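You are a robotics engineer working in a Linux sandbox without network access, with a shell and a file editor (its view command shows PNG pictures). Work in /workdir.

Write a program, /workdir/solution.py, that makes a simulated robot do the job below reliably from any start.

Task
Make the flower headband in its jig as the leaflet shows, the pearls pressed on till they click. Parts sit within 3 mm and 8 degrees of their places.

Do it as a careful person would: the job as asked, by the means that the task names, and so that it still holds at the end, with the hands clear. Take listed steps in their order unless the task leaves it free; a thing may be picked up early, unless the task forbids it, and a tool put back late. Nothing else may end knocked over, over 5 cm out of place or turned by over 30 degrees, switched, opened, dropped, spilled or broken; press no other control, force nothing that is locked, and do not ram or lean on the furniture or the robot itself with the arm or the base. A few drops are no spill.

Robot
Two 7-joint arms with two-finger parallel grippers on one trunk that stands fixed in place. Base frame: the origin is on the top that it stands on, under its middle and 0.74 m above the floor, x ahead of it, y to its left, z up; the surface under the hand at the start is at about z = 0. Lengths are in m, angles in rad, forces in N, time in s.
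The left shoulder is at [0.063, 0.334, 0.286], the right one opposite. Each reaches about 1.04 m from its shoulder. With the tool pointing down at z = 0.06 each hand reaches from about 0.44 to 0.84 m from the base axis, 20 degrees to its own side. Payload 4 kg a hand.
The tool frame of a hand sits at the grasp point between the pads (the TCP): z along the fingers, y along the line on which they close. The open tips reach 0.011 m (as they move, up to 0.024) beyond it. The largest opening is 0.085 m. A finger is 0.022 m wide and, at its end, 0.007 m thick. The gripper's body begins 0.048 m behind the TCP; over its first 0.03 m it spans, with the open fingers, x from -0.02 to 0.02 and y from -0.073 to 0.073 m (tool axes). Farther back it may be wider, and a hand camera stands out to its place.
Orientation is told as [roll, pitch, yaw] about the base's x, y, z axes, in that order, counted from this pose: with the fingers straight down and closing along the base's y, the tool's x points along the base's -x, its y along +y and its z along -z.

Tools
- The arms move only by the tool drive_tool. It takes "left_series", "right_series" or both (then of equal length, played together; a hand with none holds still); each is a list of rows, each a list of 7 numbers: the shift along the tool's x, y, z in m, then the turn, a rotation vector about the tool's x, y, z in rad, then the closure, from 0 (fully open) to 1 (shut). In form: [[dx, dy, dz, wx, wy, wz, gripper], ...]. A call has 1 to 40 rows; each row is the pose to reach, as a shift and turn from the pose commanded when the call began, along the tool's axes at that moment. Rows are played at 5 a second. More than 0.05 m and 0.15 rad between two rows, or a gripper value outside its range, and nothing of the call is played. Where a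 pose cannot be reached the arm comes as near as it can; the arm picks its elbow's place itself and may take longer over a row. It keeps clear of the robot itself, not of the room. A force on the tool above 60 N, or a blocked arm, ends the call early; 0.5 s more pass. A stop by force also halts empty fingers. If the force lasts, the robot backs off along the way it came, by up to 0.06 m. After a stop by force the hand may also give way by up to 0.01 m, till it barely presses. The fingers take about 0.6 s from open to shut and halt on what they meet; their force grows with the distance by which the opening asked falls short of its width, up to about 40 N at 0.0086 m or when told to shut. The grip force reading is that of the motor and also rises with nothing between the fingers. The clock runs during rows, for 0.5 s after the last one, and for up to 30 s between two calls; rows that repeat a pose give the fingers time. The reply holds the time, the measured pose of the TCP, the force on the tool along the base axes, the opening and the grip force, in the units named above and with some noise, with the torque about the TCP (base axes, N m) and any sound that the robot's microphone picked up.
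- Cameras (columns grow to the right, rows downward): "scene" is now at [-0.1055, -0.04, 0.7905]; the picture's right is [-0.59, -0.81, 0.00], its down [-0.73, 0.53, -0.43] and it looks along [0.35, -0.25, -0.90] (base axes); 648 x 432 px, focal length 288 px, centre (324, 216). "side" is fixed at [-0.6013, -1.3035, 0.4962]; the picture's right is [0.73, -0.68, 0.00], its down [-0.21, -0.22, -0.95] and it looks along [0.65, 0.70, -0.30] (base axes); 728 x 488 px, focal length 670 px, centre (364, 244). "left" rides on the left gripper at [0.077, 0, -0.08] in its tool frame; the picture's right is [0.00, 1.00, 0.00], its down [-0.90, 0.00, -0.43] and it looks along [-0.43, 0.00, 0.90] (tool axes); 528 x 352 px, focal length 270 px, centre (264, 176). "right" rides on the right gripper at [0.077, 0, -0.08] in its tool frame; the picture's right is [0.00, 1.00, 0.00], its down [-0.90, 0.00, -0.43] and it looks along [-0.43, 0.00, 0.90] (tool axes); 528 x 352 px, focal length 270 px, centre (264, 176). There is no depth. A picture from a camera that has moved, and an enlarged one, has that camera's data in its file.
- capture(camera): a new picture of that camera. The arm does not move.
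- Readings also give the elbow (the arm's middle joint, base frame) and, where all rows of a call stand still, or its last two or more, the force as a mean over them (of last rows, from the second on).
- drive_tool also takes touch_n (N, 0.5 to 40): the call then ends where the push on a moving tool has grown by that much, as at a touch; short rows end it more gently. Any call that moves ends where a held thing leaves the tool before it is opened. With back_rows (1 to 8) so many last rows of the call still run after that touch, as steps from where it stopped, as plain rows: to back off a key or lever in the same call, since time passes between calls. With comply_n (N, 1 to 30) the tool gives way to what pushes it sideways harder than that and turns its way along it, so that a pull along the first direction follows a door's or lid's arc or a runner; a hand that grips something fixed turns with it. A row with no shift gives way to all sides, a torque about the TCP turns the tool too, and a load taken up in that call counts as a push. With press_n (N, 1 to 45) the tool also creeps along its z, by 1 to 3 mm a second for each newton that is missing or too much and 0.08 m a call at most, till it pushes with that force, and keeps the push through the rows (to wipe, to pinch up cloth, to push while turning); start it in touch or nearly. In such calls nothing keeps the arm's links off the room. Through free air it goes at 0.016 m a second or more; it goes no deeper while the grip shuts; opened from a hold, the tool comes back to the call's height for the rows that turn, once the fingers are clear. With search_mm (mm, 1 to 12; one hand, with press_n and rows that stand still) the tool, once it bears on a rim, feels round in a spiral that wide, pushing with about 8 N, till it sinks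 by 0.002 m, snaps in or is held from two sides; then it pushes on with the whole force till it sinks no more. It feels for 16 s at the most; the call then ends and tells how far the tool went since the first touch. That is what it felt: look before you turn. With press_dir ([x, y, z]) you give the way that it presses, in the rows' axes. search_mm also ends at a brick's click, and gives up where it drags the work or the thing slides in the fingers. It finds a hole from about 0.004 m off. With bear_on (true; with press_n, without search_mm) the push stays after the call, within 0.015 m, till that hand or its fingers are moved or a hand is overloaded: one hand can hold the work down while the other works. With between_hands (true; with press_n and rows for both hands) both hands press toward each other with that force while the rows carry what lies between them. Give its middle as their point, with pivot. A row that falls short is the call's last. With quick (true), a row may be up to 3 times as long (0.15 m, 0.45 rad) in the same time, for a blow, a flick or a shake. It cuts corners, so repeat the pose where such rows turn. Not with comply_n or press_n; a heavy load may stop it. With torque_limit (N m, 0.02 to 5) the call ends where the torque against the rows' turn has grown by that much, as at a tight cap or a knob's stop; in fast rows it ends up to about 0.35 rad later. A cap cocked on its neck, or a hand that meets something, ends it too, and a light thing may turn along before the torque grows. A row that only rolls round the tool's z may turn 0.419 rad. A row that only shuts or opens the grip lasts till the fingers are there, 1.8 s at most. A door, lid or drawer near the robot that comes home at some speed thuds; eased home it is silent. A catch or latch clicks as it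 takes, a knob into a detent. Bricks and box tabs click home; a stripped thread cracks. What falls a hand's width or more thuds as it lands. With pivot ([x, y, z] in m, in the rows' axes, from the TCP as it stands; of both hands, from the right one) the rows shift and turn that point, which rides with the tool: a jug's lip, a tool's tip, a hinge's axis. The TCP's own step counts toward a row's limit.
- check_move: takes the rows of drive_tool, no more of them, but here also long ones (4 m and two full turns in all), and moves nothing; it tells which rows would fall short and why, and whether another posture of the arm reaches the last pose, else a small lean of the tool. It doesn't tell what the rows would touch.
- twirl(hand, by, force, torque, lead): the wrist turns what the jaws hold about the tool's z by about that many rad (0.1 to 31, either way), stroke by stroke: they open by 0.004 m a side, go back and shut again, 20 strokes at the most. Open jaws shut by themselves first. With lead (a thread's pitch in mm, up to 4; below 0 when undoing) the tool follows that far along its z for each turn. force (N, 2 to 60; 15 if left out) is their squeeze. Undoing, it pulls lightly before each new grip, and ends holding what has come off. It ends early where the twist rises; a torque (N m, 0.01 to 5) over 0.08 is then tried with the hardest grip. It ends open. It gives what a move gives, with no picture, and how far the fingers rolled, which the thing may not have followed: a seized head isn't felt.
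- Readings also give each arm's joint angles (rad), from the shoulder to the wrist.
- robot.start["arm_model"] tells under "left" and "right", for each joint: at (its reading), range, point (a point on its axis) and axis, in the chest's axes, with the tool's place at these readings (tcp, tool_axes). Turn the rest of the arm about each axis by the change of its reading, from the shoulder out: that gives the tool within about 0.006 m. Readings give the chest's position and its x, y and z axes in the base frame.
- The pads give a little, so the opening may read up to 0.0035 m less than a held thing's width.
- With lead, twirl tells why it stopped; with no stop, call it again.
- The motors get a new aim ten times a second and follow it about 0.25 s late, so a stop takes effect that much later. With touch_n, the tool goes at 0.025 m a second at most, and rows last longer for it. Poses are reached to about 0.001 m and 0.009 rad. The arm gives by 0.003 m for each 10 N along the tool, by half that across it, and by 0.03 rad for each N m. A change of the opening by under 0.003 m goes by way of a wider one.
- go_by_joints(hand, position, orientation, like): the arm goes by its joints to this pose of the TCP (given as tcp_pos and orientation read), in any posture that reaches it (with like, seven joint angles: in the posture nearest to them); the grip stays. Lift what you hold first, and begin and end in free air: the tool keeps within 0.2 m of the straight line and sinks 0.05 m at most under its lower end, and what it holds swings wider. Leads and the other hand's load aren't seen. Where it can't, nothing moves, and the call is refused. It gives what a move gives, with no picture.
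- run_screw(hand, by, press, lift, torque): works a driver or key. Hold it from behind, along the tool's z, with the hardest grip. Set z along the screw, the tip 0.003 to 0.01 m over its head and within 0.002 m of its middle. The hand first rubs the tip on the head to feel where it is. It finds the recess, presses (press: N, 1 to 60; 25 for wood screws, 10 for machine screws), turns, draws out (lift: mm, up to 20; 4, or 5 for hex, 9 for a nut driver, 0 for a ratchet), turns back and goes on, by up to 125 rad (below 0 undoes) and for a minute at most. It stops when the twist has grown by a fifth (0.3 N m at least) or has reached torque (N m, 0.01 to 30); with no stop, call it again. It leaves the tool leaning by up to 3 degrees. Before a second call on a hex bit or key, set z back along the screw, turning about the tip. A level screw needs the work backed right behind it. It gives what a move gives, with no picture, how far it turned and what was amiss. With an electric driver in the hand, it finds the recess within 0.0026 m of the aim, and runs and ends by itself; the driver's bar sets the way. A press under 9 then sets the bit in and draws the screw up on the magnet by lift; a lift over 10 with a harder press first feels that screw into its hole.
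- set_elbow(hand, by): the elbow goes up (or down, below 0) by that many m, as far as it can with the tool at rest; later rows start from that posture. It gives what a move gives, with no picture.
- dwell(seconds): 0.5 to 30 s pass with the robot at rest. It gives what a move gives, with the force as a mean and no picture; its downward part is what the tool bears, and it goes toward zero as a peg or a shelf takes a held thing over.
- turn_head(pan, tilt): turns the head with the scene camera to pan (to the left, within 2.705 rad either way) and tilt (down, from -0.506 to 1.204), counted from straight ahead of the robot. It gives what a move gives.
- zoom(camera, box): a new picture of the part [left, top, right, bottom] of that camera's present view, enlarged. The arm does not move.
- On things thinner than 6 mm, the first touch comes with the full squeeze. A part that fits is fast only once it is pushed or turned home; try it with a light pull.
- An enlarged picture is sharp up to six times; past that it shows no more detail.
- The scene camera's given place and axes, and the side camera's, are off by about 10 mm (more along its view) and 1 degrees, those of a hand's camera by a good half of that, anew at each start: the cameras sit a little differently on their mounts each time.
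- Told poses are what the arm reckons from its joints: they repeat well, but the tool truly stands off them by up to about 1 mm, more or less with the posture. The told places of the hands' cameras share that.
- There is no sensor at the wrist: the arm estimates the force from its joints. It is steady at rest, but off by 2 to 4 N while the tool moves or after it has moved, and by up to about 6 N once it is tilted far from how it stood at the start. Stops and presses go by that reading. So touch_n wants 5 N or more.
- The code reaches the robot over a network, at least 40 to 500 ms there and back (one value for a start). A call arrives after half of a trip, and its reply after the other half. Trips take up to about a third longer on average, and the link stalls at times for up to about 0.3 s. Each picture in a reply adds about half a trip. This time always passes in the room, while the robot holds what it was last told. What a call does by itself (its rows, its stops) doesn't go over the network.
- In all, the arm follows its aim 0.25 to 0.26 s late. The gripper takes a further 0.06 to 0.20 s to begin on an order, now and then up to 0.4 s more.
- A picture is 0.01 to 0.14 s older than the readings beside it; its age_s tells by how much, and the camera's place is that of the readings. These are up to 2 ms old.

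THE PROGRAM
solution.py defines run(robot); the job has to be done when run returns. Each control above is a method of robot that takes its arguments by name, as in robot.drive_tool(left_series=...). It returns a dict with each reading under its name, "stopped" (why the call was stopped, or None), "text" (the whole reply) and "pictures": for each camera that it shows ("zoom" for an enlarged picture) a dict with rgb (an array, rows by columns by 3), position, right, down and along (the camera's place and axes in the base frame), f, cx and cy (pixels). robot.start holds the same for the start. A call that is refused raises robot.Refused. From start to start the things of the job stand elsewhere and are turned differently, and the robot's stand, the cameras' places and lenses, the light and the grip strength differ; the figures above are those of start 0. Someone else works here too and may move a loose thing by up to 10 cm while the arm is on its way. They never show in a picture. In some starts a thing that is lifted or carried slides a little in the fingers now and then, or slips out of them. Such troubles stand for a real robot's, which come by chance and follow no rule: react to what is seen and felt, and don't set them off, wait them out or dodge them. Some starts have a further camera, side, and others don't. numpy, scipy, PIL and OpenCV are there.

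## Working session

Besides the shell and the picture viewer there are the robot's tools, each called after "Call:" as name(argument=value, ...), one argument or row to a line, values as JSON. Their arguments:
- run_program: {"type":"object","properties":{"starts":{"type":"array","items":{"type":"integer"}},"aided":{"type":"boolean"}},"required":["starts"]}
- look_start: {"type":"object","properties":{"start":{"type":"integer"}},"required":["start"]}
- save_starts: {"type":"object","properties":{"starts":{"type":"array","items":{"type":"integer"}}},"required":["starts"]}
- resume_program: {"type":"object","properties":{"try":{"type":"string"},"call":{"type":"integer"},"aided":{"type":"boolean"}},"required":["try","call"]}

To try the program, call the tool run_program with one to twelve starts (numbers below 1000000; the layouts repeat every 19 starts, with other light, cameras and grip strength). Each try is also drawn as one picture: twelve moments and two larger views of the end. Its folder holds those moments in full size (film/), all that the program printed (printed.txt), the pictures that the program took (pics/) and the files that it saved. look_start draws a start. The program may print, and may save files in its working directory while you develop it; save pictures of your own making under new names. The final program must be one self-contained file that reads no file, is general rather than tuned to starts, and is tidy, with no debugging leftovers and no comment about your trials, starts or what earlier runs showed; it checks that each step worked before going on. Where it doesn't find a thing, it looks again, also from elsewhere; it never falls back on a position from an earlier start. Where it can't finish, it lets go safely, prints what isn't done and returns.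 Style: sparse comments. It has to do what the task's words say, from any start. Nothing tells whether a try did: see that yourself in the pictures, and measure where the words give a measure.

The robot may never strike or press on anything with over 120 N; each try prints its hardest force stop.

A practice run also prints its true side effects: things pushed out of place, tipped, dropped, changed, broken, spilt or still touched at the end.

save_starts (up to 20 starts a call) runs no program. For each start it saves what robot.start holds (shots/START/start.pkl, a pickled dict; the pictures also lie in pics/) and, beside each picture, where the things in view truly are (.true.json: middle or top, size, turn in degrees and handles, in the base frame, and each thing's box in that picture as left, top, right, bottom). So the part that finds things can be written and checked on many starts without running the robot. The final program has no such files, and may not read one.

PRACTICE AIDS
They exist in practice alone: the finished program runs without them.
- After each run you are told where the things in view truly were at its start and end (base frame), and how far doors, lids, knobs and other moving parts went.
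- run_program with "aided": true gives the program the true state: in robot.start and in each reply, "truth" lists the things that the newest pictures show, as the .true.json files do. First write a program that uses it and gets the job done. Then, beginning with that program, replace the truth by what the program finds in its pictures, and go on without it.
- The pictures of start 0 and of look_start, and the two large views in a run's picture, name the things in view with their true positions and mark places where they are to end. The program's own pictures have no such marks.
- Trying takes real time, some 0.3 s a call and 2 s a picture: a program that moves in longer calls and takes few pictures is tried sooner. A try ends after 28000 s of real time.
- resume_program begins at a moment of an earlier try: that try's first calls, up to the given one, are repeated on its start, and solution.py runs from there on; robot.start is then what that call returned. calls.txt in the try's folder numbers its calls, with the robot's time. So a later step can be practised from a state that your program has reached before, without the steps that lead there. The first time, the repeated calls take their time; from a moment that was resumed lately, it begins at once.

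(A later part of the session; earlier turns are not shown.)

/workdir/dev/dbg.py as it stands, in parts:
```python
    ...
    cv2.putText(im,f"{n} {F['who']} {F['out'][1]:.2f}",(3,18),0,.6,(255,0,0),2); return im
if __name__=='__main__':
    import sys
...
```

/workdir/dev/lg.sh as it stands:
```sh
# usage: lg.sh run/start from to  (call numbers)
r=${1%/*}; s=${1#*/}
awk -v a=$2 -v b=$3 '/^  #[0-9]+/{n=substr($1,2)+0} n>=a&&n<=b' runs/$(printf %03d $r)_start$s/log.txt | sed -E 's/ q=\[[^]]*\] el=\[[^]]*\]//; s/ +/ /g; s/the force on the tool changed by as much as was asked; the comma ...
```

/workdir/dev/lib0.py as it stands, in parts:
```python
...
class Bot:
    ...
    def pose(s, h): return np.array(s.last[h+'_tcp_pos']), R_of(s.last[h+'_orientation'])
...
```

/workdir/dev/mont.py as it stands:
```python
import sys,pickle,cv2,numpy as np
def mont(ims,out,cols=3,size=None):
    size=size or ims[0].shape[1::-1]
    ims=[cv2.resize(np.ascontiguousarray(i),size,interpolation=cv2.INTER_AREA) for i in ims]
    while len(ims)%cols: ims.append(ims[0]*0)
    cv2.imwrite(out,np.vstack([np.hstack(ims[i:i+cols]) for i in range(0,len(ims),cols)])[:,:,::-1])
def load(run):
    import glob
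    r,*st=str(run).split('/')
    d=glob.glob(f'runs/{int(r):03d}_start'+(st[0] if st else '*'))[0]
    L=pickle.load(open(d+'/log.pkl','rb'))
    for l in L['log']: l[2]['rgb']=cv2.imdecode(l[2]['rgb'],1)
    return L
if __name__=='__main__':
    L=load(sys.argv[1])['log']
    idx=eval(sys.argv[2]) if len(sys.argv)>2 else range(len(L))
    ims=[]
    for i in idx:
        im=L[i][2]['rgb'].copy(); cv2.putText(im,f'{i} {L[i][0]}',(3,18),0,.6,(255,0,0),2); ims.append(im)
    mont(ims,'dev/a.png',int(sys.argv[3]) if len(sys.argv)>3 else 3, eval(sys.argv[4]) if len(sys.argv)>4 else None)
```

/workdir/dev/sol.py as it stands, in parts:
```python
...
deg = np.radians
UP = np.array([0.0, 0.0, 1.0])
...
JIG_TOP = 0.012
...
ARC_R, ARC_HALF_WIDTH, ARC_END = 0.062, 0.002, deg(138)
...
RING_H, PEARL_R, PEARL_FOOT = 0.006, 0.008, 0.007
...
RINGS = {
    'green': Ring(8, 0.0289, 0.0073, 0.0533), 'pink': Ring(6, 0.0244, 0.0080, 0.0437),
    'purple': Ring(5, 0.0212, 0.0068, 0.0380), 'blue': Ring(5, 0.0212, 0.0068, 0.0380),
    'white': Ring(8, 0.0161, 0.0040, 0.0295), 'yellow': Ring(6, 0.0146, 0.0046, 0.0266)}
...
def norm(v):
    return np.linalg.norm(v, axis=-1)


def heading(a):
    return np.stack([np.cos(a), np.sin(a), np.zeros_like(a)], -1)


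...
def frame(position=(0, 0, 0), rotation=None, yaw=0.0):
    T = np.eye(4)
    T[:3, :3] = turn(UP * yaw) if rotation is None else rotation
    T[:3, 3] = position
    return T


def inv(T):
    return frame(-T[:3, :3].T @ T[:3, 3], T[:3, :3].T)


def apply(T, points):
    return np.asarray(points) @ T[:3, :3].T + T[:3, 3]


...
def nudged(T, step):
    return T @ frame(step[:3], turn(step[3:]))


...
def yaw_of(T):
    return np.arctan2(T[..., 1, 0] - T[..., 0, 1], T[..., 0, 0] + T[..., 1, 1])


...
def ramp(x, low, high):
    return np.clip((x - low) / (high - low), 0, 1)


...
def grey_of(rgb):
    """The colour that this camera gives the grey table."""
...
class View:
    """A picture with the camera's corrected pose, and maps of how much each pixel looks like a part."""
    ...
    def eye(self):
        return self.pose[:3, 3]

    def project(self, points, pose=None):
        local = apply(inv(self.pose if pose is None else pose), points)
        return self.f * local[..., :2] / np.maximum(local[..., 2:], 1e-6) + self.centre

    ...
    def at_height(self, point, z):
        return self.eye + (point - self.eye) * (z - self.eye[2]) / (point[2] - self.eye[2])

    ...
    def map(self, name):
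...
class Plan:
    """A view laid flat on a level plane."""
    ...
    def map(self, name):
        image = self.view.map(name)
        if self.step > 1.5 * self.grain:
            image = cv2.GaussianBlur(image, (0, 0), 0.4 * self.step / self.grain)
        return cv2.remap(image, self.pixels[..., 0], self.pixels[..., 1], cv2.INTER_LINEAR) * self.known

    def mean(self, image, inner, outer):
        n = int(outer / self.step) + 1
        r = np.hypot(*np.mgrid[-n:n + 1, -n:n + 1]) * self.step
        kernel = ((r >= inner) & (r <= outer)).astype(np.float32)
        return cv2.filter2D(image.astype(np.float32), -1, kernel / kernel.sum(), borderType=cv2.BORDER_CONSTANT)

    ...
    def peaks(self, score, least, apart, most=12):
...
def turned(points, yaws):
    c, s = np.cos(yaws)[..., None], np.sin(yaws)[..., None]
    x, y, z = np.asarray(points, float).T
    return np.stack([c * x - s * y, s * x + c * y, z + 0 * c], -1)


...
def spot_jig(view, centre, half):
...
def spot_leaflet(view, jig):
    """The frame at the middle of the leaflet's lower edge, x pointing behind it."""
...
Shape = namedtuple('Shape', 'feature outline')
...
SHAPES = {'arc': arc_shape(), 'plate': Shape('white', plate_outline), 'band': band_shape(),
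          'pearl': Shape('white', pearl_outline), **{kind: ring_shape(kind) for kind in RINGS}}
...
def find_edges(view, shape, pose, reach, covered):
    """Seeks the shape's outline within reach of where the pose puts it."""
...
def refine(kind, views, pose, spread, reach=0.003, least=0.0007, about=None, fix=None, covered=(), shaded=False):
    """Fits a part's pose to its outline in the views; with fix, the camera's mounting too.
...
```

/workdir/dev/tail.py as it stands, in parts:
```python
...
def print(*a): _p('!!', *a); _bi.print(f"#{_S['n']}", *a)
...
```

View /workdir/dev/a.png

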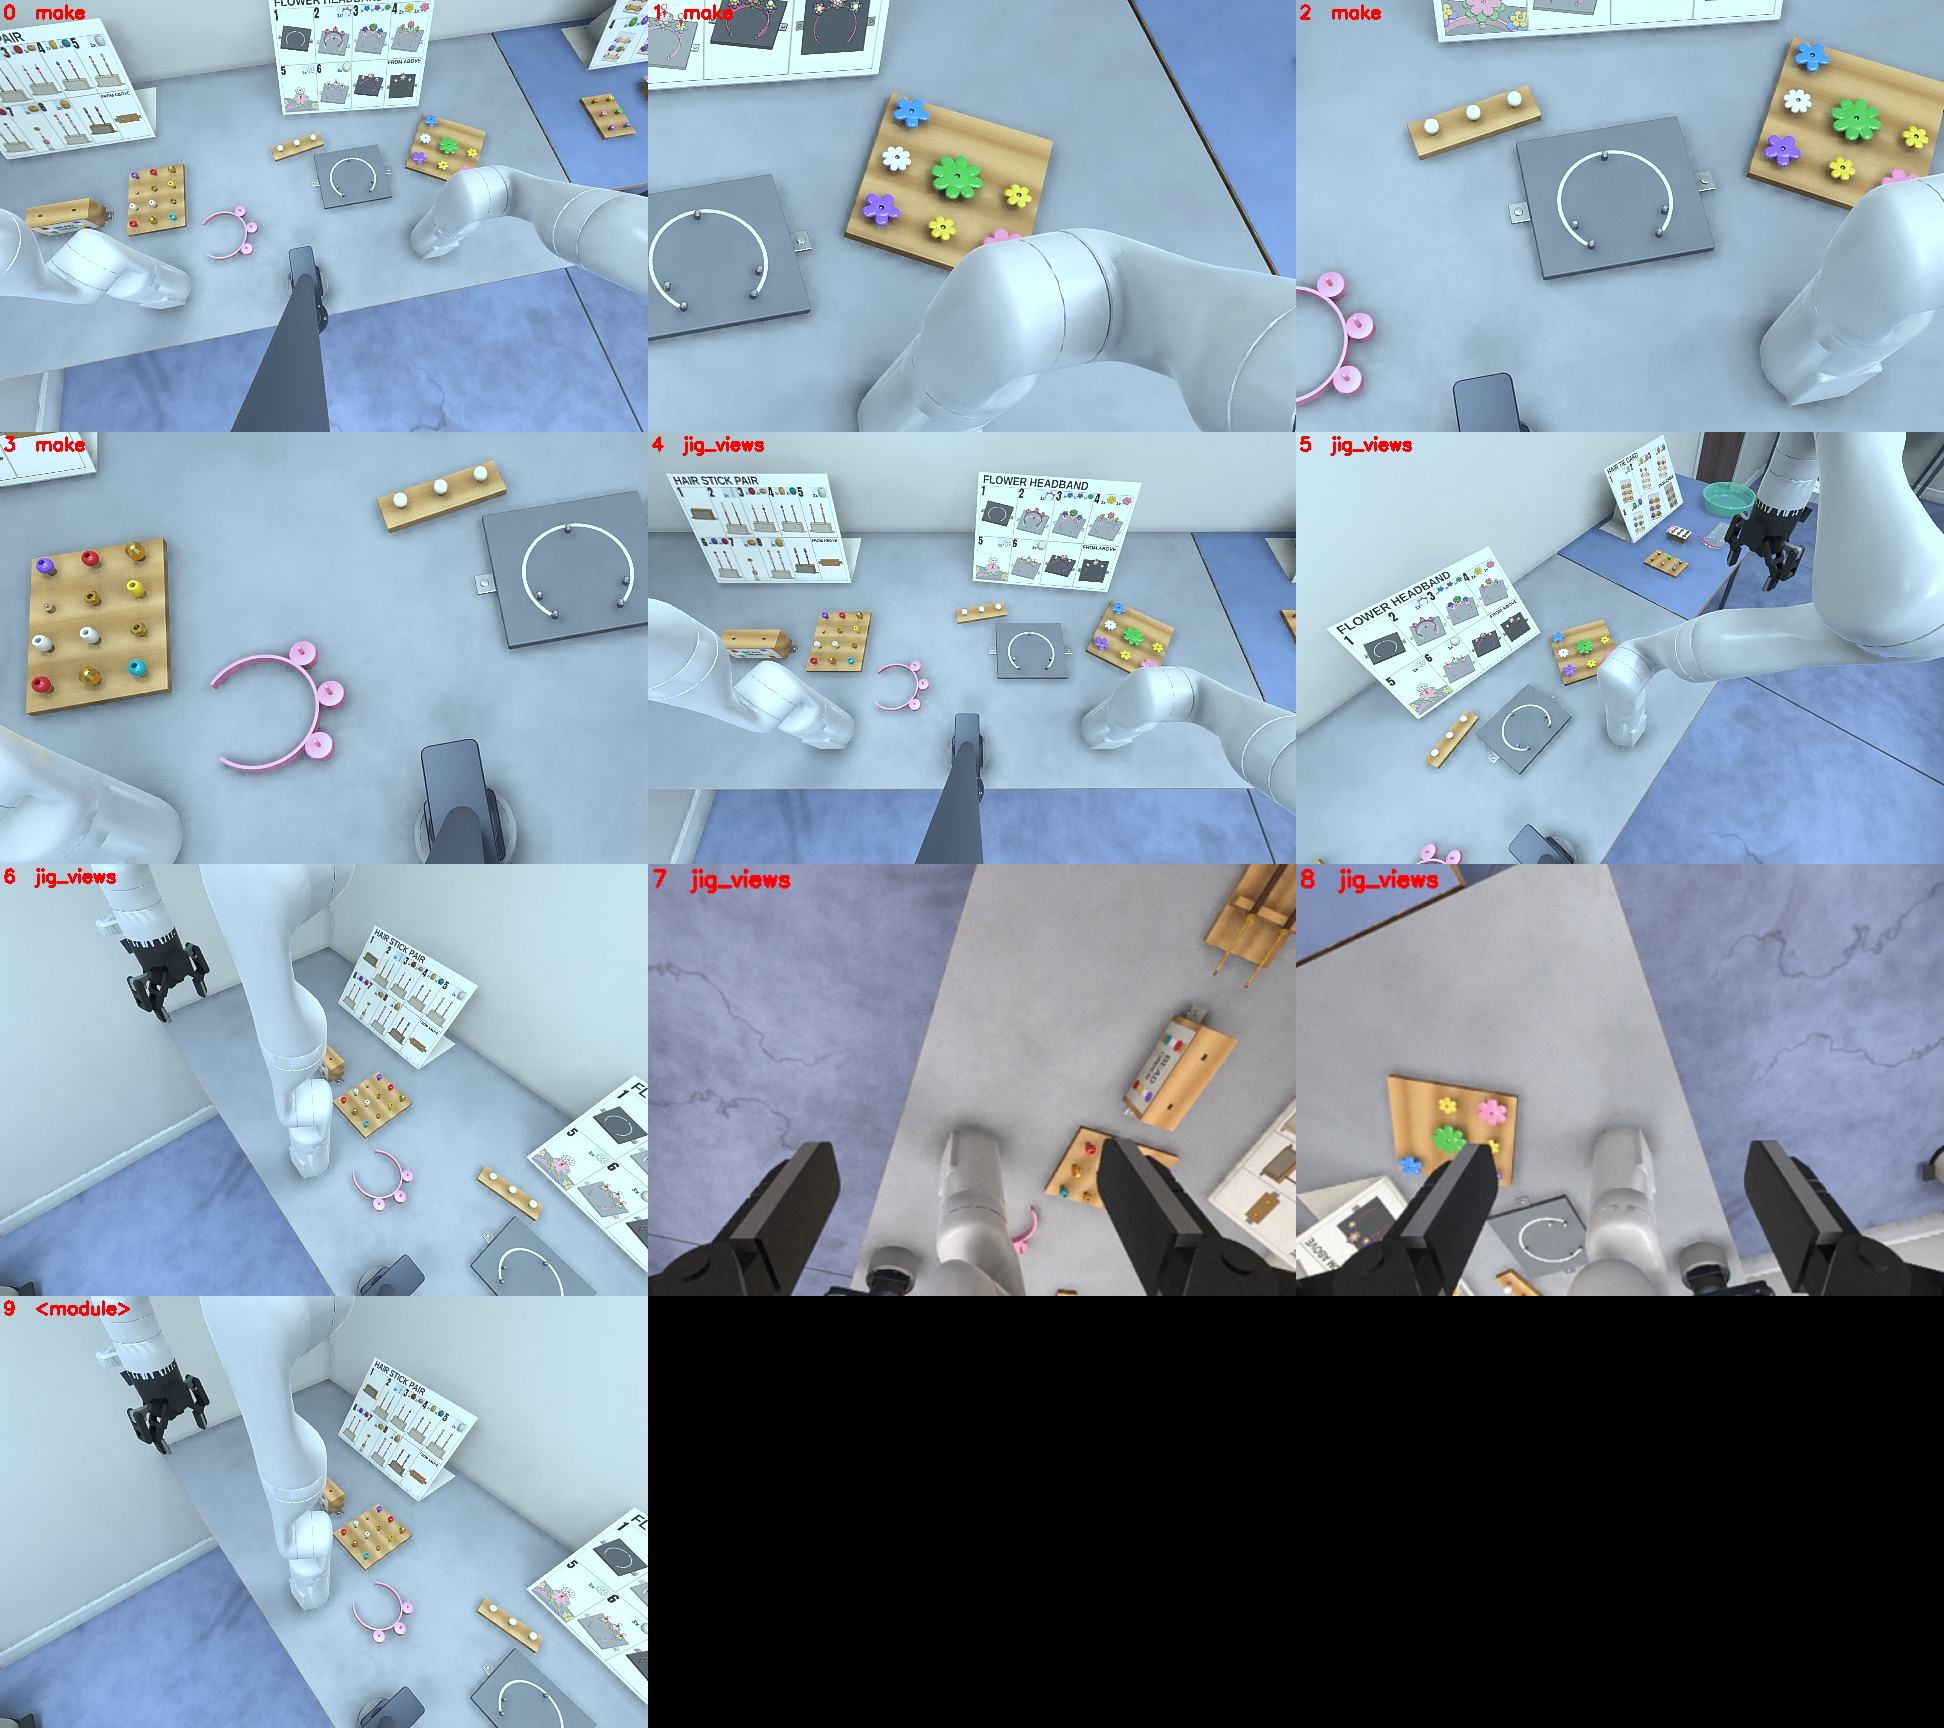

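```bash
cd /workdir && cat > dev/t10.py <<'E'
from dbg import *
L=load('13/10')
print(L['grey'])
for i in (0,4,5,6):
    v=View(L['log'][i][2],L['grey']['scene'])
    f=spot_jig(v,(0.3,0),0.8)
    print(i,[(round(s,2),T[:3,3],np.degrees(yaw_of(T))) for s,T in f])
    for s,T in f: 
        sc,lf=spot_leaflet(v,T); print('  ',sc,lf[:3,3],np.degrees(yaw_of(lf)))
    print(grey_of(L['log'][i][2]['rgb']))
E
python3 dev/t10.py; cat dev/t6.py | head -50; sh dev/lg.sh 13/6 255 300 170
```

```text
{'left': array([169.28, 166.  , 167.14]), 'right': array([163.86, 165.  , 169.97]), 'scene': array([152.75, 179.  , 199.19])}
0 []
[157.07 184.   204.59]
4 []
[157.07 184.   204.65]
5 []
[171.37 198.   214.39]
6 []
[178.5  204.   216.81]
import sys,pickle,json,time
from sol import *
from mont import mont
names=['band','green','pink','white','purple','yellow','blue','yellow','pearl','pearl','pearl']
ims=[]
for i in range(38):
    s=pickle.load(open(f'shots/{i}/start.pkl','rb')); p=s['pictures']['scene']; t0=time.time()
    t=json.load(open(f'shots/{i}/pics/000_scene.true.json'))['things']
    v=View(p,grey_of(p['rgb']))
    J=spot_jig(v,[.3,0],.8)
    if not J: print(i,'no jig'); continue
    jig=J[0][1]; sc,lf=spot_leaflet(v,jig); rel=inv(jig)@lf
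    o=f"{i} jig {len(J)} {J[0][0]:.2f} {jig[:2,3].round(3)} {np.degrees(yaw_of(jig)):.0f} leaf {sc:.2f} {rel[:2,3].round(2)} {np.degrees(yaw_of(rel)):.0f}"
    B=spot_band(v,jig[:3,3],.6,0,lf)
    o+=' band '+' '.join(f"{a:.2f}/{np.degrees(wrap(yaw_of(T)-deg(t[0]['yaw']+90))):.0f}" for a,T in B)
    for k in RINGS:
        F=spot_rings(v,k,jig[:3,3],.5,.023,lf)
        tr=np.array([th['centre'] for n,th in zip(names,t) if n==k])
        o+=f' {k[:2]}:'+','.join(f"{a:.2f}"+('' if norm(tr-T[:3,3]).min()<.03 else '!') for a,T in F)
    F=spot_strip(v,jig[:3,3],.6,lf); tr=np.array([th['centre'] for n,th in zip(names,t) if n=='pearl'])
    o+=' pe:'+','.join(f"{a:.2f}"+('' if norm(tr-T[:3,3]).min()<.03 else '!') for a,T in F)
    print(o,f'{time.time()-t0:.1f}s')
    a,b=np.meshgrid(np.linspace(.55,-.55,200)*LEAFLET_W,np.linspace(1.1,-.1,150))
    u=v.project(apply(lf,np.stack([b*LEAFLET_LEAN,a,b*LEAFLET_H],-1))).astype(np.float32)
    ims.append(cv2.remap(p['rgb'],u[...,0],u[...,1],cv2.INTER_CUBIC))
mont(ims,'dev/a.png',10)
 #255 pic 72 left overview
 #257 t=284.0 l n=12 p=[281.7 143.9 399.9] w=85.1 F=[-0.4, 0.5, -0.4] 
 #259 t=288.3 r n=17 p=[ 258.8 -350.1 378.5] w=85.1 F=[-0.1, -3.8, 0.6] 
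 #260 t=292.1 r n=16 p=[152.4 60.1 219.6] w=85.1 F=[0.4, -3.0, -1.0] 
 #261 pic 73 right overview
 #263 t=296.9 r n=19 p=[ 446.4 -506.5 218.6] w=85.1 F=[-1.6, -2.5, 0.8] 
 #264 pic 74 right overview
 #266 t=299.3 r n=7 p=[ 587.3 -364. 218.8] w=85.1 F=[-0.8, -1.6, -0.4] 
 #267 pic 75 right overview
 #268 check: right hand would fall short: row 15, 16, 17, 18, 19, 20, 21, 22, 23, 24, 25, 26, 27, 28, 29, 30 (row 15: the arm would meet the other arm; short by 0.012 m a
 #269 check: right hand would fall short: row 8, 9, 10, 11, 12, 13, 14, 15, 16, 17, 18, 19, 20, 21, 22, 23, 24, 25, 26, 27, 28, 29, 30, 31, 32, 33, 34 (row 8: joint 3, 6 
 #270 check: right hand would fall short: row 9, 10, 11, 12, 13, 14, 15, 16, 17, 18, 19, 20, 21, 22, 23, 24, 25, 26, 27, 28, 29, 30, 31, 32, 33, 34, 35 (row 9: joint 3, 6
 #271 check: right hand would fall short: row 15, 16, 17, 18, 19, 20, 21, 22, 23, 24, 25, 26, 27, 28, 29, 30 (row 15: the arm would meet the other arm; short by 0.007 m a
 #272 check: right hand would fall short: row 9, 10, 11, 12, 13, 14, 15, 16, 17, 18, 19, 20, 21, 22, 23, 24, 25, 26, 27, 28, 29, 30, 31, 32, 33, 34, 35 (row 9: joint 3, 6
 #273 check: right hand would fall short: row 8, 9, 10, 11, 12, 13, 14, 15, 16, 17, 18, 19, 20, 21, 22, 23, 24, 25, 26, 27, 28, 29, 30, 31, 32, 33, 34 (row 8: joint 3, 6 
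 #274 check: right hand would fall short: row 15, 16, 17, 18, 19, 20, 21, 22, 23, 24, 25, 26, 27, 28, 29, 30 (row 15: the arm would meet the other arm; short by 0.012 m a
 #275 check: right hand would fall short: row 8, 9, 10, 11, 12, 13, 14, 15, 16, 17, 18, 19, 20, 21, 22, 23, 24, 25, 26, 27, 28, 29, 30, 31, 32, 33, 34 (row 8: joint 3, 6 
 #276 check: right hand would fall short: row 9, 10, 11, 12, 13, 14, 15, 16, 17, 18, 19, 20, 21, 22, 23, 24, 25, 26, 27, 28, 29, 30, 31, 32, 33, 34, 35 (row 9: joint 3, 6
 #277 check: right hand would fall short: row 15, 16, 17, 18, 19, 20, 21, 22, 23, 24, 25, 26, 27, 28, 29, 30 (row 15: the arm would meet the other arm; short by 0.006 m a
 #278 check: right hand would fall short: row 9, 10, 11, 12, 13, 14, 15, 16, 17, 18, 19, 20, 21, 22, 23, 24, 25, 26, 27, 28, 29, 30, 31, 32, 33, 34, 35 (row 9: joint 3, 6
 #279 check: right hand would fall short: row 8, 9, 10, 11, 12, 13, 14, 15, 16, 17, 18, 19, 20, 21, 22, 23, 24, 25, 26, 27, 28, 29, 30, 31, 32, 33, 34 (row 8: joint 3, 6 
 #280 check: right hand would fall short: row 15, 16, 17, 18, 19, 20, 21, 22, 23, 24, 25, 26, 27, 28, 29, 30 (row 15: the arm would meet the other arm; short by 0.011 m a
 #281 check: right hand would fall short: row 8, 9, 10, 11, 12, 13, 14, 15, 16, 17, 18, 19, 20, 21, 22, 23, 24, 25, 26, 27, 28, 29, 30, 31, 32, 33, 34 (row 8: joint 3, 6 
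 #282 check: right hand would fall short: row 9, 10, 11, 12, 13, 14, 15, 16, 17, 18, 19, 20, 21, 22, 23, 24, 25, 26, 27, 28, 29, 30, 31, 32, 33, 34, 35 (row 9: joint 3, 6
 #283 check: right hand would fall short: row 15, 16, 17, 18, 19, 20, 21, 22, 23, 24, 25, 26, 27, 28, 29, 30 (row 15: the arm would meet the other arm; short by 0.01 m an
 #284 check: right hand would fall short: row 8, 9, 10, 11, 12, 13, 14, 15, 16, 17, 18, 19, 20, 21, 22, 23, 24, 25, 26, 27, 28, 29, 30, 31, 32, 33, 34 (row 8: joint 3, 6 
 #285 check: right hand would fall short: row 9, 10, 11, 12, 13, 14, 15, 16, 17, 18, 19, 20, 21, 22, 23, 24, 25, 26, 27, 28, 29, 30, 31, 32, 33, 34, 35 (row 9: joint 3, 6
 #286 check: right hand would fall short: row 15, 16, 17, 18, 19, 20, 21, 22, 23, 24, 25, 26, 27, 28, 29, 30 (row 15: the arm would meet the other arm; short by 0.008 m a
 #287 check: right hand would fall short: row 8, 9, 10, 11, 12, 13, 14, 15, 16, 17, 18, 19, 20, 21, 22, 23, 24, 25, 26, 27, 28, 29, 30, 31, 32, 33, 34 (row 8: joint 3, 6 
 #288 check: right hand would fall short: row 9, 10, 11, 12, 13, 14, 15, 16, 17, 18, 19, 20, 21, 22, 23, 24, 25, 26, 27, 28, 29, 30, 31, 32, 33, 34, 35 (row 9: joint 3, 6
 #289 check: right hand would fall short: row 9, 10, 11, 12, 13, 14, 15, 16, 17, 18, 19, 20, 21, 22, 23, 24, 25, 26, 27, 28, 29, 30, 31, 32, 33, 34, 35 (row 9: joint 3, 6
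 #291 t=304.9 r n=12 p=[ 190.8 -503.3 385.3] w=85.1 F=[0.6, -2.5, -1.1] 
 #292 t=307.6 r n=11 p=[ -40.7 -601.7 398.9] w=85.1 F=[0.4, -1.1, -0.6] 
 #294 t=308.8 l n=2 p=[281.4 143.5 400. ] w=85.1 F=[-0.5, 1.0, 0.4] 
 #296 t=313.7 r n=21 p=[ 275.2 -328.8 386.5] w=85.1 F=[-0.3, -3.1, 0.0] 
 #297 t=321.5 r n=21 p=[ 12.9 192.9 220.1] w=85.1 F=[0.9, -3.6, 0.1] 
 #298 pic 76 right overview
!! Stopped: no pink part was found. Not done: pink (middle), white (middle), pearl (right), pearl (left), pearl (middle)
 #300 t=326.8 r n=21 p=[ 266.6 -351.2 397.2] w=85.1 F=[-1.0, -0.2, -1.2] 
```

```bash
cd /workdir && cat > dev/t10.py <<'E'
from dbg import *
L=load('13/10')
ims=[]
for i in (0,4):
    v=View(L['log'][i][2],L['grey']['scene'])
    plan = Plan(v, JIG_TOP, (0.25,-0.2), 0.25, 0.0015)
    light = plan.map('white')
    ground = cv2.morphologyEx(light, cv2.MORPH_OPEN, np.ones((7, 7)))
    line = ramp((light - ground) / (ground + 0.2), 0.1, 0.35) * (ground > 0.3)
    line = cv2.dilate(line, np.ones((3, 3)))
    score = plan.mean(line, ARC_R - 0.0015, ARC_R + 0.0015) - 0.6 * (plan.mean(line, 0.025, 0.05) + plan.mean(line, 0.070, 0.076))
    print(plan.peaks(score,0.1,0.03,4))
    for m in (light*200,line*255,score*400): ims.append(np.repeat(np.clip(m,0,255).astype(np.uint8)[...,None],3,2))
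mont(ims,'dev/a.png',3)
print(L['log'][4][2]['rgb'][200:206,380:390].reshape(-1,3)[::3].tolist())
E
python3 dev/t10.py;  sh dev/lg.sh 13/6 205 250 170 | grep -v check:
```

```text
[(0.15198001265525818, array([ 0.3 , -0.17,  0.01])), (0.10003212839365005, array([ 0.03, -0.01,  0.01]))]
[(0.11991807818412781, array([ 0.29, -0.17,  0.01]))]
[[246, 255, 255], [241, 255, 255], [147, 175, 187], [117, 144, 159], [170, 196, 208], [237, 255, 255], [239, 255, 255], [109, 129, 144], [113, 138, 154], [142, 168, 182], [100, 121, 138], [130, 153, 170], [126, 150, 167], [117, 144, 159], [132, 155, 173], [128, 153, 171], [131, 156, 175], [130, 153, 172], [127, 151, 170], [131, 155, 174]]
 #206 t=226.2 r n=10 p=[ 428.4 -470. 141.2] w=84.9 F=[0.5, -2.1, -0.8] 
 #207 pic 57 right inspect
 #208 pic 58 right inspect
 fit69 inspect yellow x1 p=[ 441.19 -432.72 24.66] yaw=20.0 d=[1.14 1.16 7.66] [ 0. 0 -0.11] share=1.00/102 | truth d=[1.19 0.28 1.66] yaw=-40.0 tilt=0
 plan right lean=0 hold=[ 0. 0. 18.98] w=0.0266 twist=83->68
 #211 t=228.6 r n=3 p=[ 440.6 -432.5 103.2] w=38.4 F=[-0.2, -3.2, -0.2] 
 #212 pic 59 right pick
 fit70 pick yellow x1 p=[ 441.22 -431.88 25.56] yaw=20.0 d=[0.32 0.77 0.9 ] [0 0. 0.03] share=1.00/102 | truth d=[1.22 1.12 2.56] yaw=-40.0 tilt=0
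 fit71 pick yellow x2 p=[ 441.04 -432.72 24.05] yaw=20.0 d=[-0.14 0.05 -0.61] [0 0. 0.01] share=0.97/197 | truth d=[1.04 0.28 1.05] yaw=-40.0 tilt=0
 fit72 pick yellow x1 p=[ 440.7 -432.95 23. ] yaw=19.9 d=[-0.4 -0.11 0. ] [0 0. -0.16] share=1.00/102 | truth d=[0.7 0.05 0. ] yaw=-40.0 tilt=0
 #213 t=230.2 r n=4 p=[ 439.4 -432.5 62.2] w=38.4 F=[-0.3, -1.3, 0.7] 
 err=[-1.14 0.16 0.06] [-0.11 0.11 0 ]
 #214 t=232.3 r n=7 p=[ 440.1 -432.7 41.7] w=38.4 F=[-1.2, -2.2, 1.8] {'touch_n': 8} 
 err=[-0.44 -0.04 -0.44] [-0.11 0.11 0 ]
 #215 t=233.8 r n=3 p=[ 440.1 -432.7 41.7] w=26.5 F=[0.2, -2.0, 0.5] 
 #216 t=235.2 r n=4 p=[ 440. -432.6 50.1] w=26.5 F=[0.8, -1.9, -1.8] 
 err=[-0.54 0.06 -0.04] [-0.12 0.11 0.45]
 #217 t=236.6 r n=4 p=[ 440.3 -433. 90.4] w=26.5 F=[-0.9, -2.4, -0.5] 
 err=[-0.24 -0.34 0.26] [-0.12 0.23 0.57]
 #218 pic 60 right in_hand
 fit73 in_hand yellow x1 p=[ 440.38 -432.04 71.39] yaw=19.0 d=[ 0.68 -0.47 0 ] [0 0 0.35] share=0.84/71 | truth d=[ 0.38 0.96 -0.61] yaw=-41.0 tilt=1
 #220 t=239.7 r n=11 p=[258.9 -84.5 89.8] w=26.5 F=[-1.2, -2.9, -0.5] 
 #221 pic 61 right thread
 fit74 in_hand yellow x1 p=[260.86 -87.24 71.15] yaw=77.9 d=[-3.58 0.49 0. ] [ 0. 0 -3.32] share=0.37/31 | truth d=[ 1.86 -1.24 -5.85] yaw=15.0 tilt=0
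 fit75 in_hand yellow x1 p=[258.74 -85. 76.35] yaw=74.7 d=[-0.57 -0.12 -5.25] [ 0. -4.13 -0.05] share=0.77/65 | truth d=[-0.26 1. -0.65] yaw=15.0 tilt=0
 fit76 find_post purple x1 p=[246.68 -66.94 29. ] yaw=98.7 d=[-0.74 -0.31 0. ] [0 0. -0.2] share=0.72/61 | truth d=[-0.32 1.06 0 ] yaw=27.0 tilt=0
 #222 t=241.1 r n=3 p=[248.7 -66.6 72.9] w=26.5 F=[-0.1, -3.2, 1.4] 
 err=[0.99 0.81 0.44] [-0.14 0.28 0.29]
 #223 t=242.3 r n=3 p=[248.8 -67. 63.9] w=26.5 F=[-0.8, -0.5, -0.8] 
 err=[1.09 0.41 0.44] [-0.14 0.28 0.29]
 #224 t=244.2 r n=9 p=[248.8 -66.9 57.8] w=26.5 F=[-1.1, -1.2, 1.8] {'touch_n': 6} stopped in row 7 (right hand): the force on the tool changed by as much as was asked; t
 err=[1.09 0.51 6.14] [-0.09 0.28 0.35]
 #225 t=245.6 r n=3 p=[248.9 -66.8 57.8] w=34.5 F=[-1.2, -1.1, 1.9] 
 #226 t=247.3 r n=6 p=[248.8 -67.2 118.2] w=34.5 F=[0.6, -1.0, -2.9] 
 err=[1.09 0.21 0.4 ] [-0.25 0.28 0.29]
 #227 pic 62 right thread
 fit77 thread yellow x1 p=[247.31 -66.51 34.94] yaw=75.9 d=[ 0.58 -0.5 -0.06] [-0.01 1.21 1.05] share=0.97/99 | truth d=[ 0.31 0.49 -0.06] yaw=16.0 tilt=0
== pink middle t=247.3 call=227 leads [(1.22, 397, -486)]
 #229 t=251.0 r n=14 p=[ 370.4 -511.5 140.7] w=85.1 F=[-0.6, 0.6, 0.7] 
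 #230 pic 63 right inspect
 #232 t=255.4 r n=17 p=[ -41.4 -601.4 398.3] w=85.1 F=[1.2, -0.8, 0.9] 
 #233 pic 64 scene wider_looks
 #234 pic 65 scene wider_looks
 #235 pic 66 scene wider_looks
 #236 pic 67 scene wider_looks
 #238 t=260.2 l n=15 p=[ 168.1 -229.4 219.5] w=85.1 F=[-1.5, 1.0, 0.1] 
 #239 pic 68 left overview
 #241 t=262.6 l n=7 p=[310.3 -85. 219.8] w=85.1 F=[-1.7, 1.9, -0.2] 
 #242 pic 69 left overview
 #244 t=265.4 l n=9 p=[281.3 143.9 400.6] w=85.1 F=[-0.9, 1.5, -2.0] 
 #246 t=269.6 r n=17 p=[ 304.5 -360.7 218.1] w=85.1 F=[-1.1, -0.9, 0.5] 
 #247 pic 70 right overview
 #249 t=272.0 r n=7 p=[ 441.9 -219.7 218.6] w=85.1 F=[-1.2, -2.5, 0.9] 
 #250 pic 71 right overview
```

View /workdir/dev/a.png

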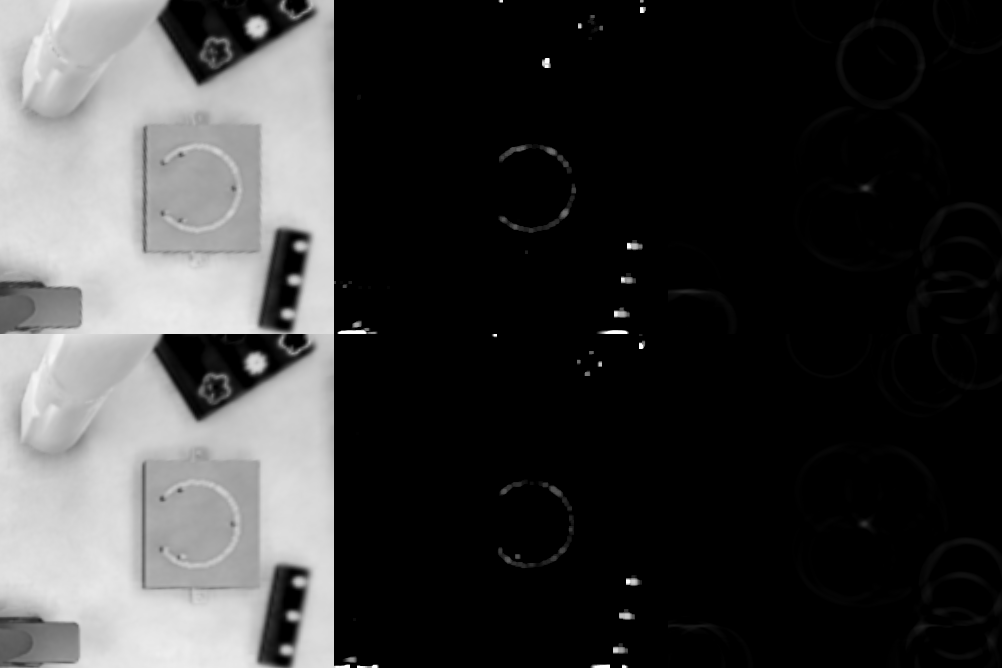

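```bash
cd /workdir && python3 dev/dbg.py c3 13/6:p57,p63,p64,p65,p70,p74
```

```text
(no output)
```

View /workdir/dev/a.png

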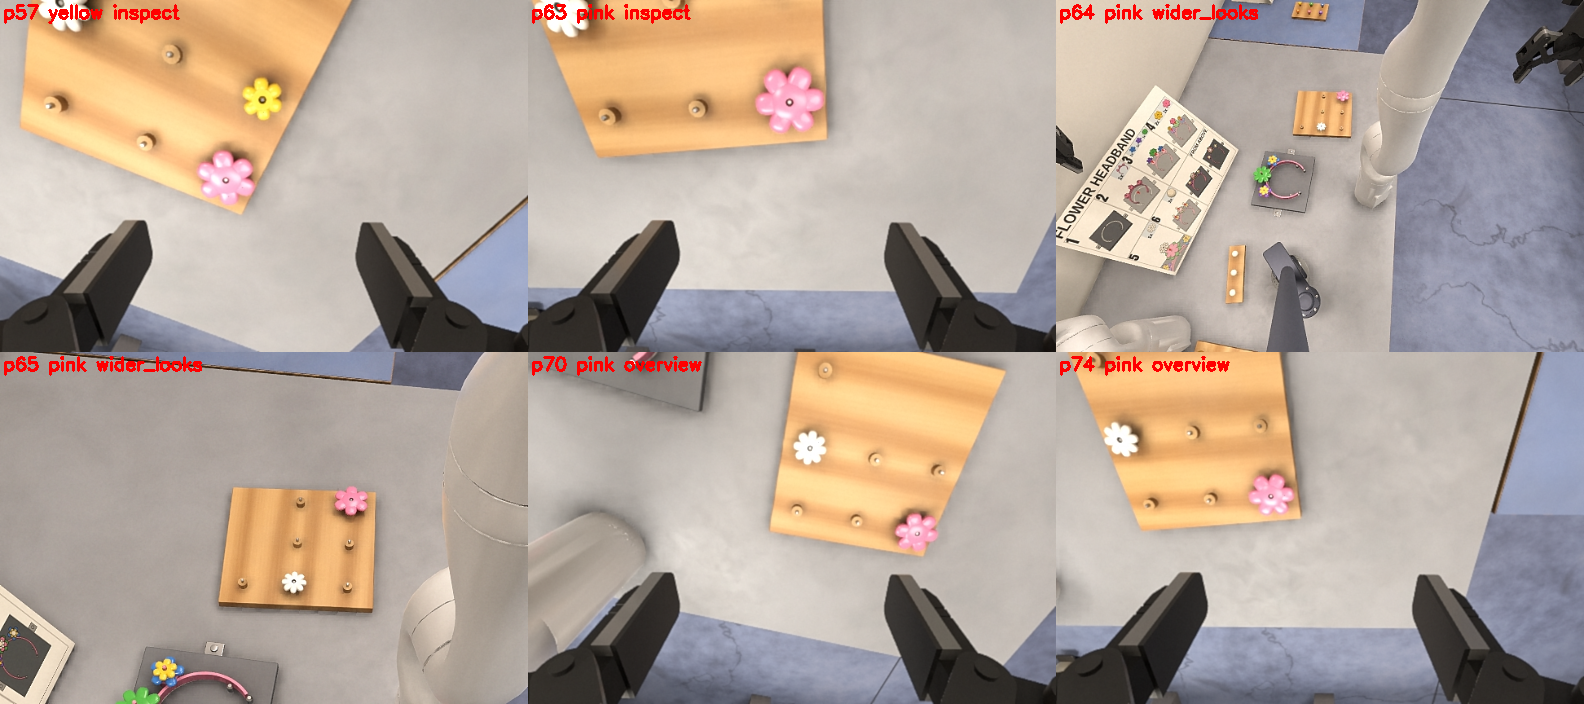

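```bash
cd /workdir && cat > dev/bench_make.py <<'E'
# collects (kind, who, picture, camera pose, hand, pose, truth) from logged runs
import sys,glob,pickle
from dbg import *
NAMES = {'band': 'headband', 'green': 'leaf ring', 'pink': 'large petal ring', 'white': 'small petal ring', 'yellow': 'small petal ring', 'blue': 'medium petal ring', 'purple': 'medium petal ring', 'pearl': 'snap pearl'}
out=[]
for r in sys.argv[1:]:
  for d in sorted(glob.glob(f'runs/{int(r):03d}_start*')):
    L=pickle.load(open(d+'/log.pkl','rb')); seen={}
    for n,F in enumerate(L['fits']):
        kind=F['kind']
        if kind not in NAMES: continue
        i,cam,hand=F['views'][-1]
        tag,c,p,x=L['log'][i]; pose=F['out'][0]
        cs=[t for t in x['truth'] if t['name']==NAMES[kind]]
        if not cs: continue
        t=min(cs,key=lambda t:norm(np.array(t['centre'])-pose[:3,3])); q=np.array(t['centre'])
        if kind=='band': q=q-0.022*heading(deg(t['yaw']+90))-[0,0,.019]
        if norm(q-pose[:3,3])>0.012: continue
        seen[(i,kind,F['who'])]=dict(run=f"{r}/{d.split('start')[1]}",n=n,kind=kind,who=F['who'],pic=p,grey=L['grey'][c],cam=cam,hand=hand,pose=pose,first=F['pose'],truth=q,yaw=t['yaw'],tilt=t['tilt'],k=F['k'],side=c)
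    out+=seen.values()
pickle.dump(out,open('dev/bench.pkl','wb')); print(len(out))
from collections import Counter
print(Counter((o['who']) for o in out))
E
python3 dev/bench_make.py 13
cat > dev/bv.py <<'E'
import sys,pickle
from dbg import *
B=pickle.load(open('dev/bench.pkl','rb'))
def view(o):
    p=dict(o['pic']); p['rgb']=cv2.imdecode(p['rgb'],1); v=View(p,o['grey']); v.pose=o['cam']; v.hand=o['hand']; return v
if __name__=='__main__':
    sel=[o for o in B if eval(sys.argv[1])][::int(sys.argv[2])][:int(sys.argv[3])]
    ims=[]
    for o in sel:
        im=cv2.imdecode(o['pic']['rgb'],1); cv2.putText(im,f"{o['run']}:{o['n']} {o['who']}",(3,18),0,.6,(255,0,0),2); ims.append(im)
    mont(ims,'dev/a.png',3)
E
python3 dev/bv.py "o['run']=='13/2' and o['who'] in ('pick','thread','find_post') and o['kind'] in ('purple','green','white','pearl')" 1 12
```

```text
701
Counter({'in_hand': 235, 'inspect': 128, 'pick': 123, 'find_post': 100, 'thread': 98, 'seat_band': 17})
```

View /workdir/dev/a.png

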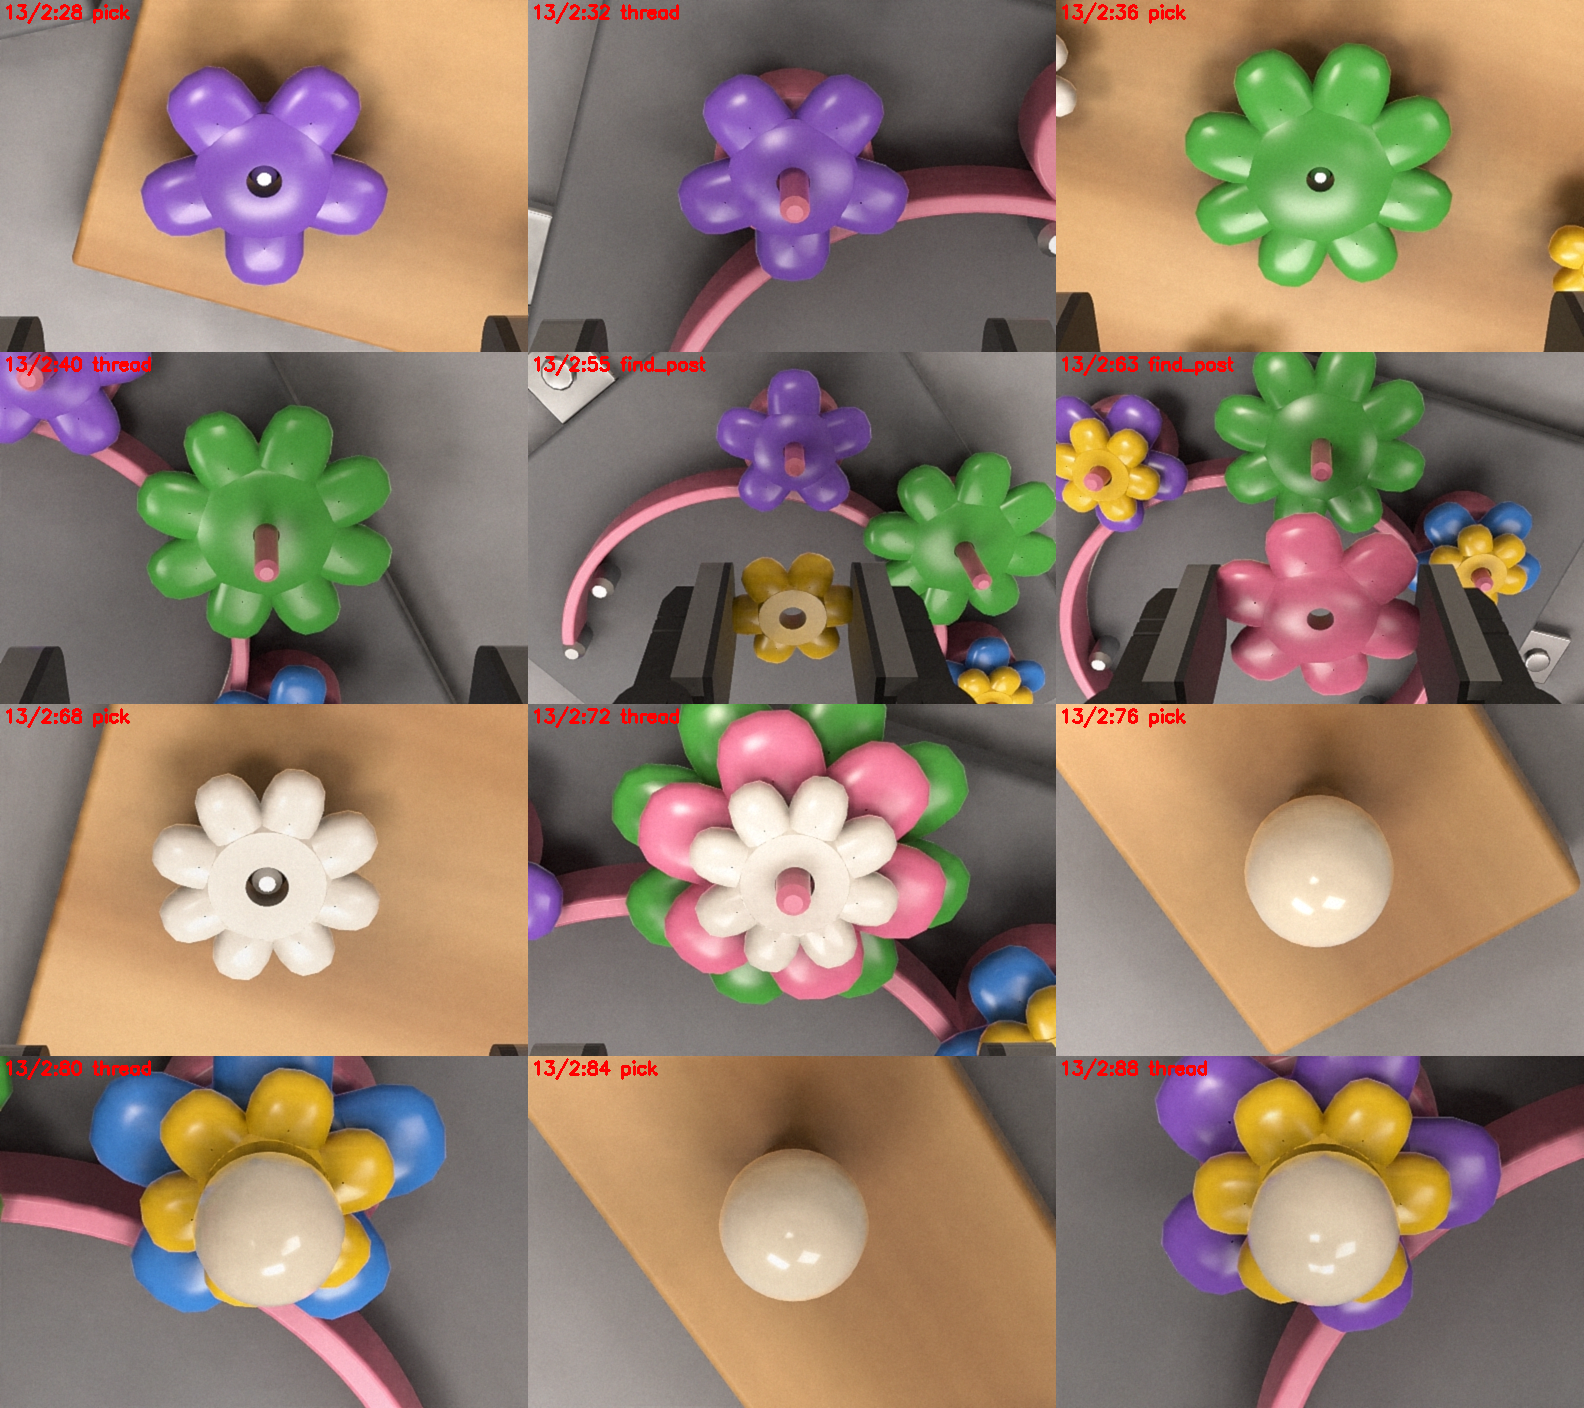

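```bash
cd /workdir && cat > dev/fitmodel.py <<'E'
from bv import *
from scipy.optimize import least_squares
ANG=np.linspace(-1.35,1.35,17)
def outline(kind,P,eye):
    tip,half,long,wide,high,z0=P[:6]*1e-3
    n=RINGS[kind].petals; yaws=np.arange(n)*2*pi/n
    cap=heading(ANG); nor=cap*[half,long,0]; nor/=norm(nor)[:,None]
    pts=turned(cap*[long,half,0]+[tip-long,0,0],yaws).reshape(-1,3); nor=turned(nor,yaws).reshape(-1,3)
    sight=pts-eye; slope=np.sum(sight*nor,1)/abs(sight[:,2]); a=np.arctan2(high*slope,wide)
    return pts+nor*(wide*(np.cos(a)-1))[:,None]+UP*(z0+high*np.sin(a))[:,None],nor,np.cross(UP,nor)
for kind in RINGS:
    r=RINGS[kind]; P=np.array([r.tip,r.petal_half,r.petal_half,.6*r.petal_half,.36*RING_H,0])*1e3
    S=[o for o in B if o['kind']==kind and o['who'] in('pick','thread','find_post','inspect') and o['tilt']<2]
    data=[]
    for o in S:
        z=o['truth'][2]
        if min(abs(z-np.array([.023,.029,.035,.041])))>.0006: continue
        v=view(o); T=frame(v.at_height(o['pose'][:3,3],z),yaw=yaw_of(o['pose']))
        data.append([o,v,T])
    for it in range(2):
        SHAPES['x']=Shape('any',lambda eye:outline(kind,P,eye)); E=[]
        for d in data:
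            o,v,T=d; cov=o['k'].get('covered',())
            f=refine('x',[v],T,[.002,.002,0,0,0,.1],.0012,covered=cov); d[2]=T=f.pose
            if f.share<.6: continue
            loc,found,across,_=find_edges(v,SHAPES['x'],T,.0008,cov); eye=apply(inv(T),v.eye)
            allp=outline(kind,P,eye)[0]; idx=np.array([np.argmin(norm(allp-l)) for l in loc])
            J=np.stack([np.sum((v.project(apply(nudged(T,1e-4*np.eye(6)[k]),loc))-v.project(apply(T,loc)))*across,1) for k in (0,1,5)],1)
            E.append((v,T,eye,idx,found,across,np.eye(len(J))-J@np.linalg.pinv(J)))
        def res(P):
            return np.concatenate([N@np.sum((v.project(apply(T,outline(kind,P,eye)[0][idx]))-found)*across,1) for v,T,eye,idx,found,across,N in E])*1e3
        r0=res(P); P=np.r_[least_squares(lambda p:res(np.r_[p,0]),P[:5],loss='cauchy',f_scale=.15).x,0]; r1=res(P)
        print(kind,len(E),'/',len(data),P,f'{np.median(abs(r0)):.3f}->{np.median(abs(r1)):.3f}')
    idx=np.concatenate([e[3] for e in E])%17
    print('   by angle',np.array([np.median(r1[idx==i]) for i in range(17)]))
E
time python3 dev/fitmodel.py
```

```text
green 42 / 42 [28.94  6.67  5.55 11.49  5.34  0.  ] 0.141->0.087
green 42 / 42 [  28.93    6.57    5.24 1126.01   52.59    0.  ] 0.086->0.085
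   by angle [-0.01 -0.03  0.07  0.05 -0.13 -0.09  0.06  0.05 -0.06  0.05  0.07 -0.08 -0.13  0.07  0.08 -0.02 -0.01]
pink 36 / 36 [  24.16    7.23    5.02 4106.98   95.55    0.  ] 0.157->0.089
pink 36 / 36 [   24.12     6.98     4.51 11293.95   161.09     0.  ] 0.082->0.071
   by angle [-0.01 -0.03  0.05  0.05 -0.11 -0.08  0.06  0.05 -0.04  0.05  0.05 -0.08 -0.1   0.06  0.05 -0.02 -0.01]
purple 46 / 46 [  21.09    6.3     4.36 2457.5    79.48    0.  ] 0.158->0.078
purple 46 / 46 [  21.06    6.07    3.91 5524.16  121.52    0.  ] 0.076->0.066
   by angle [-0.   -0.    0.05  0.06 -0.08 -0.07  0.05  0.05 -0.02  0.05  0.05 -0.08 -0.09  0.05  0.04 -0.01 -0.01]
blue 41 / 41 [  21.07    6.26    4.32 2811.52   82.63    0.  ] 0.137->0.080
blue 41 / 41 [   21.04     6.05     3.92 12214.99   174.26     0.  ] 0.077->0.068
   by angle [-0.01 -0.01  0.05  0.06 -0.09 -0.06  0.06  0.05 -0.02  0.06  0.05 -0.07 -0.09  0.05  0.04 -0.02 -0.  ]
white 36 / 36 [16.05  3.74  3.02 11.6   6.52  0.  ] 0.088->0.052
white 36 / 36 [16.05  3.73  3.   14.86  7.37  0.  ] 0.050->0.050
   by angle [-0.01 -0.02  0.04  0.02 -0.09 -0.04  0.04  0.03 -0.03  0.03  0.04 -0.04 -0.08  0.03  0.05 -0.01 -0.  ]
yellow 82 / 82 [14.5   4.34  3.02  2.16  2.8   0.  ] 0.137->0.063
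yellow 82 / 82 [14.48  4.2   2.77  2.68  3.2   0.  ] 0.061->0.057
   by angle [-0.01 -0.    0.02  0.03 -0.06 -0.05  0.03  0.03 -0.01  0.03  0.04 -0.04 -0.05  0.04  0.03 -0.01 -0.02]
real	1m20.291s
user	1m13.725s
sys	0m0.815s
```

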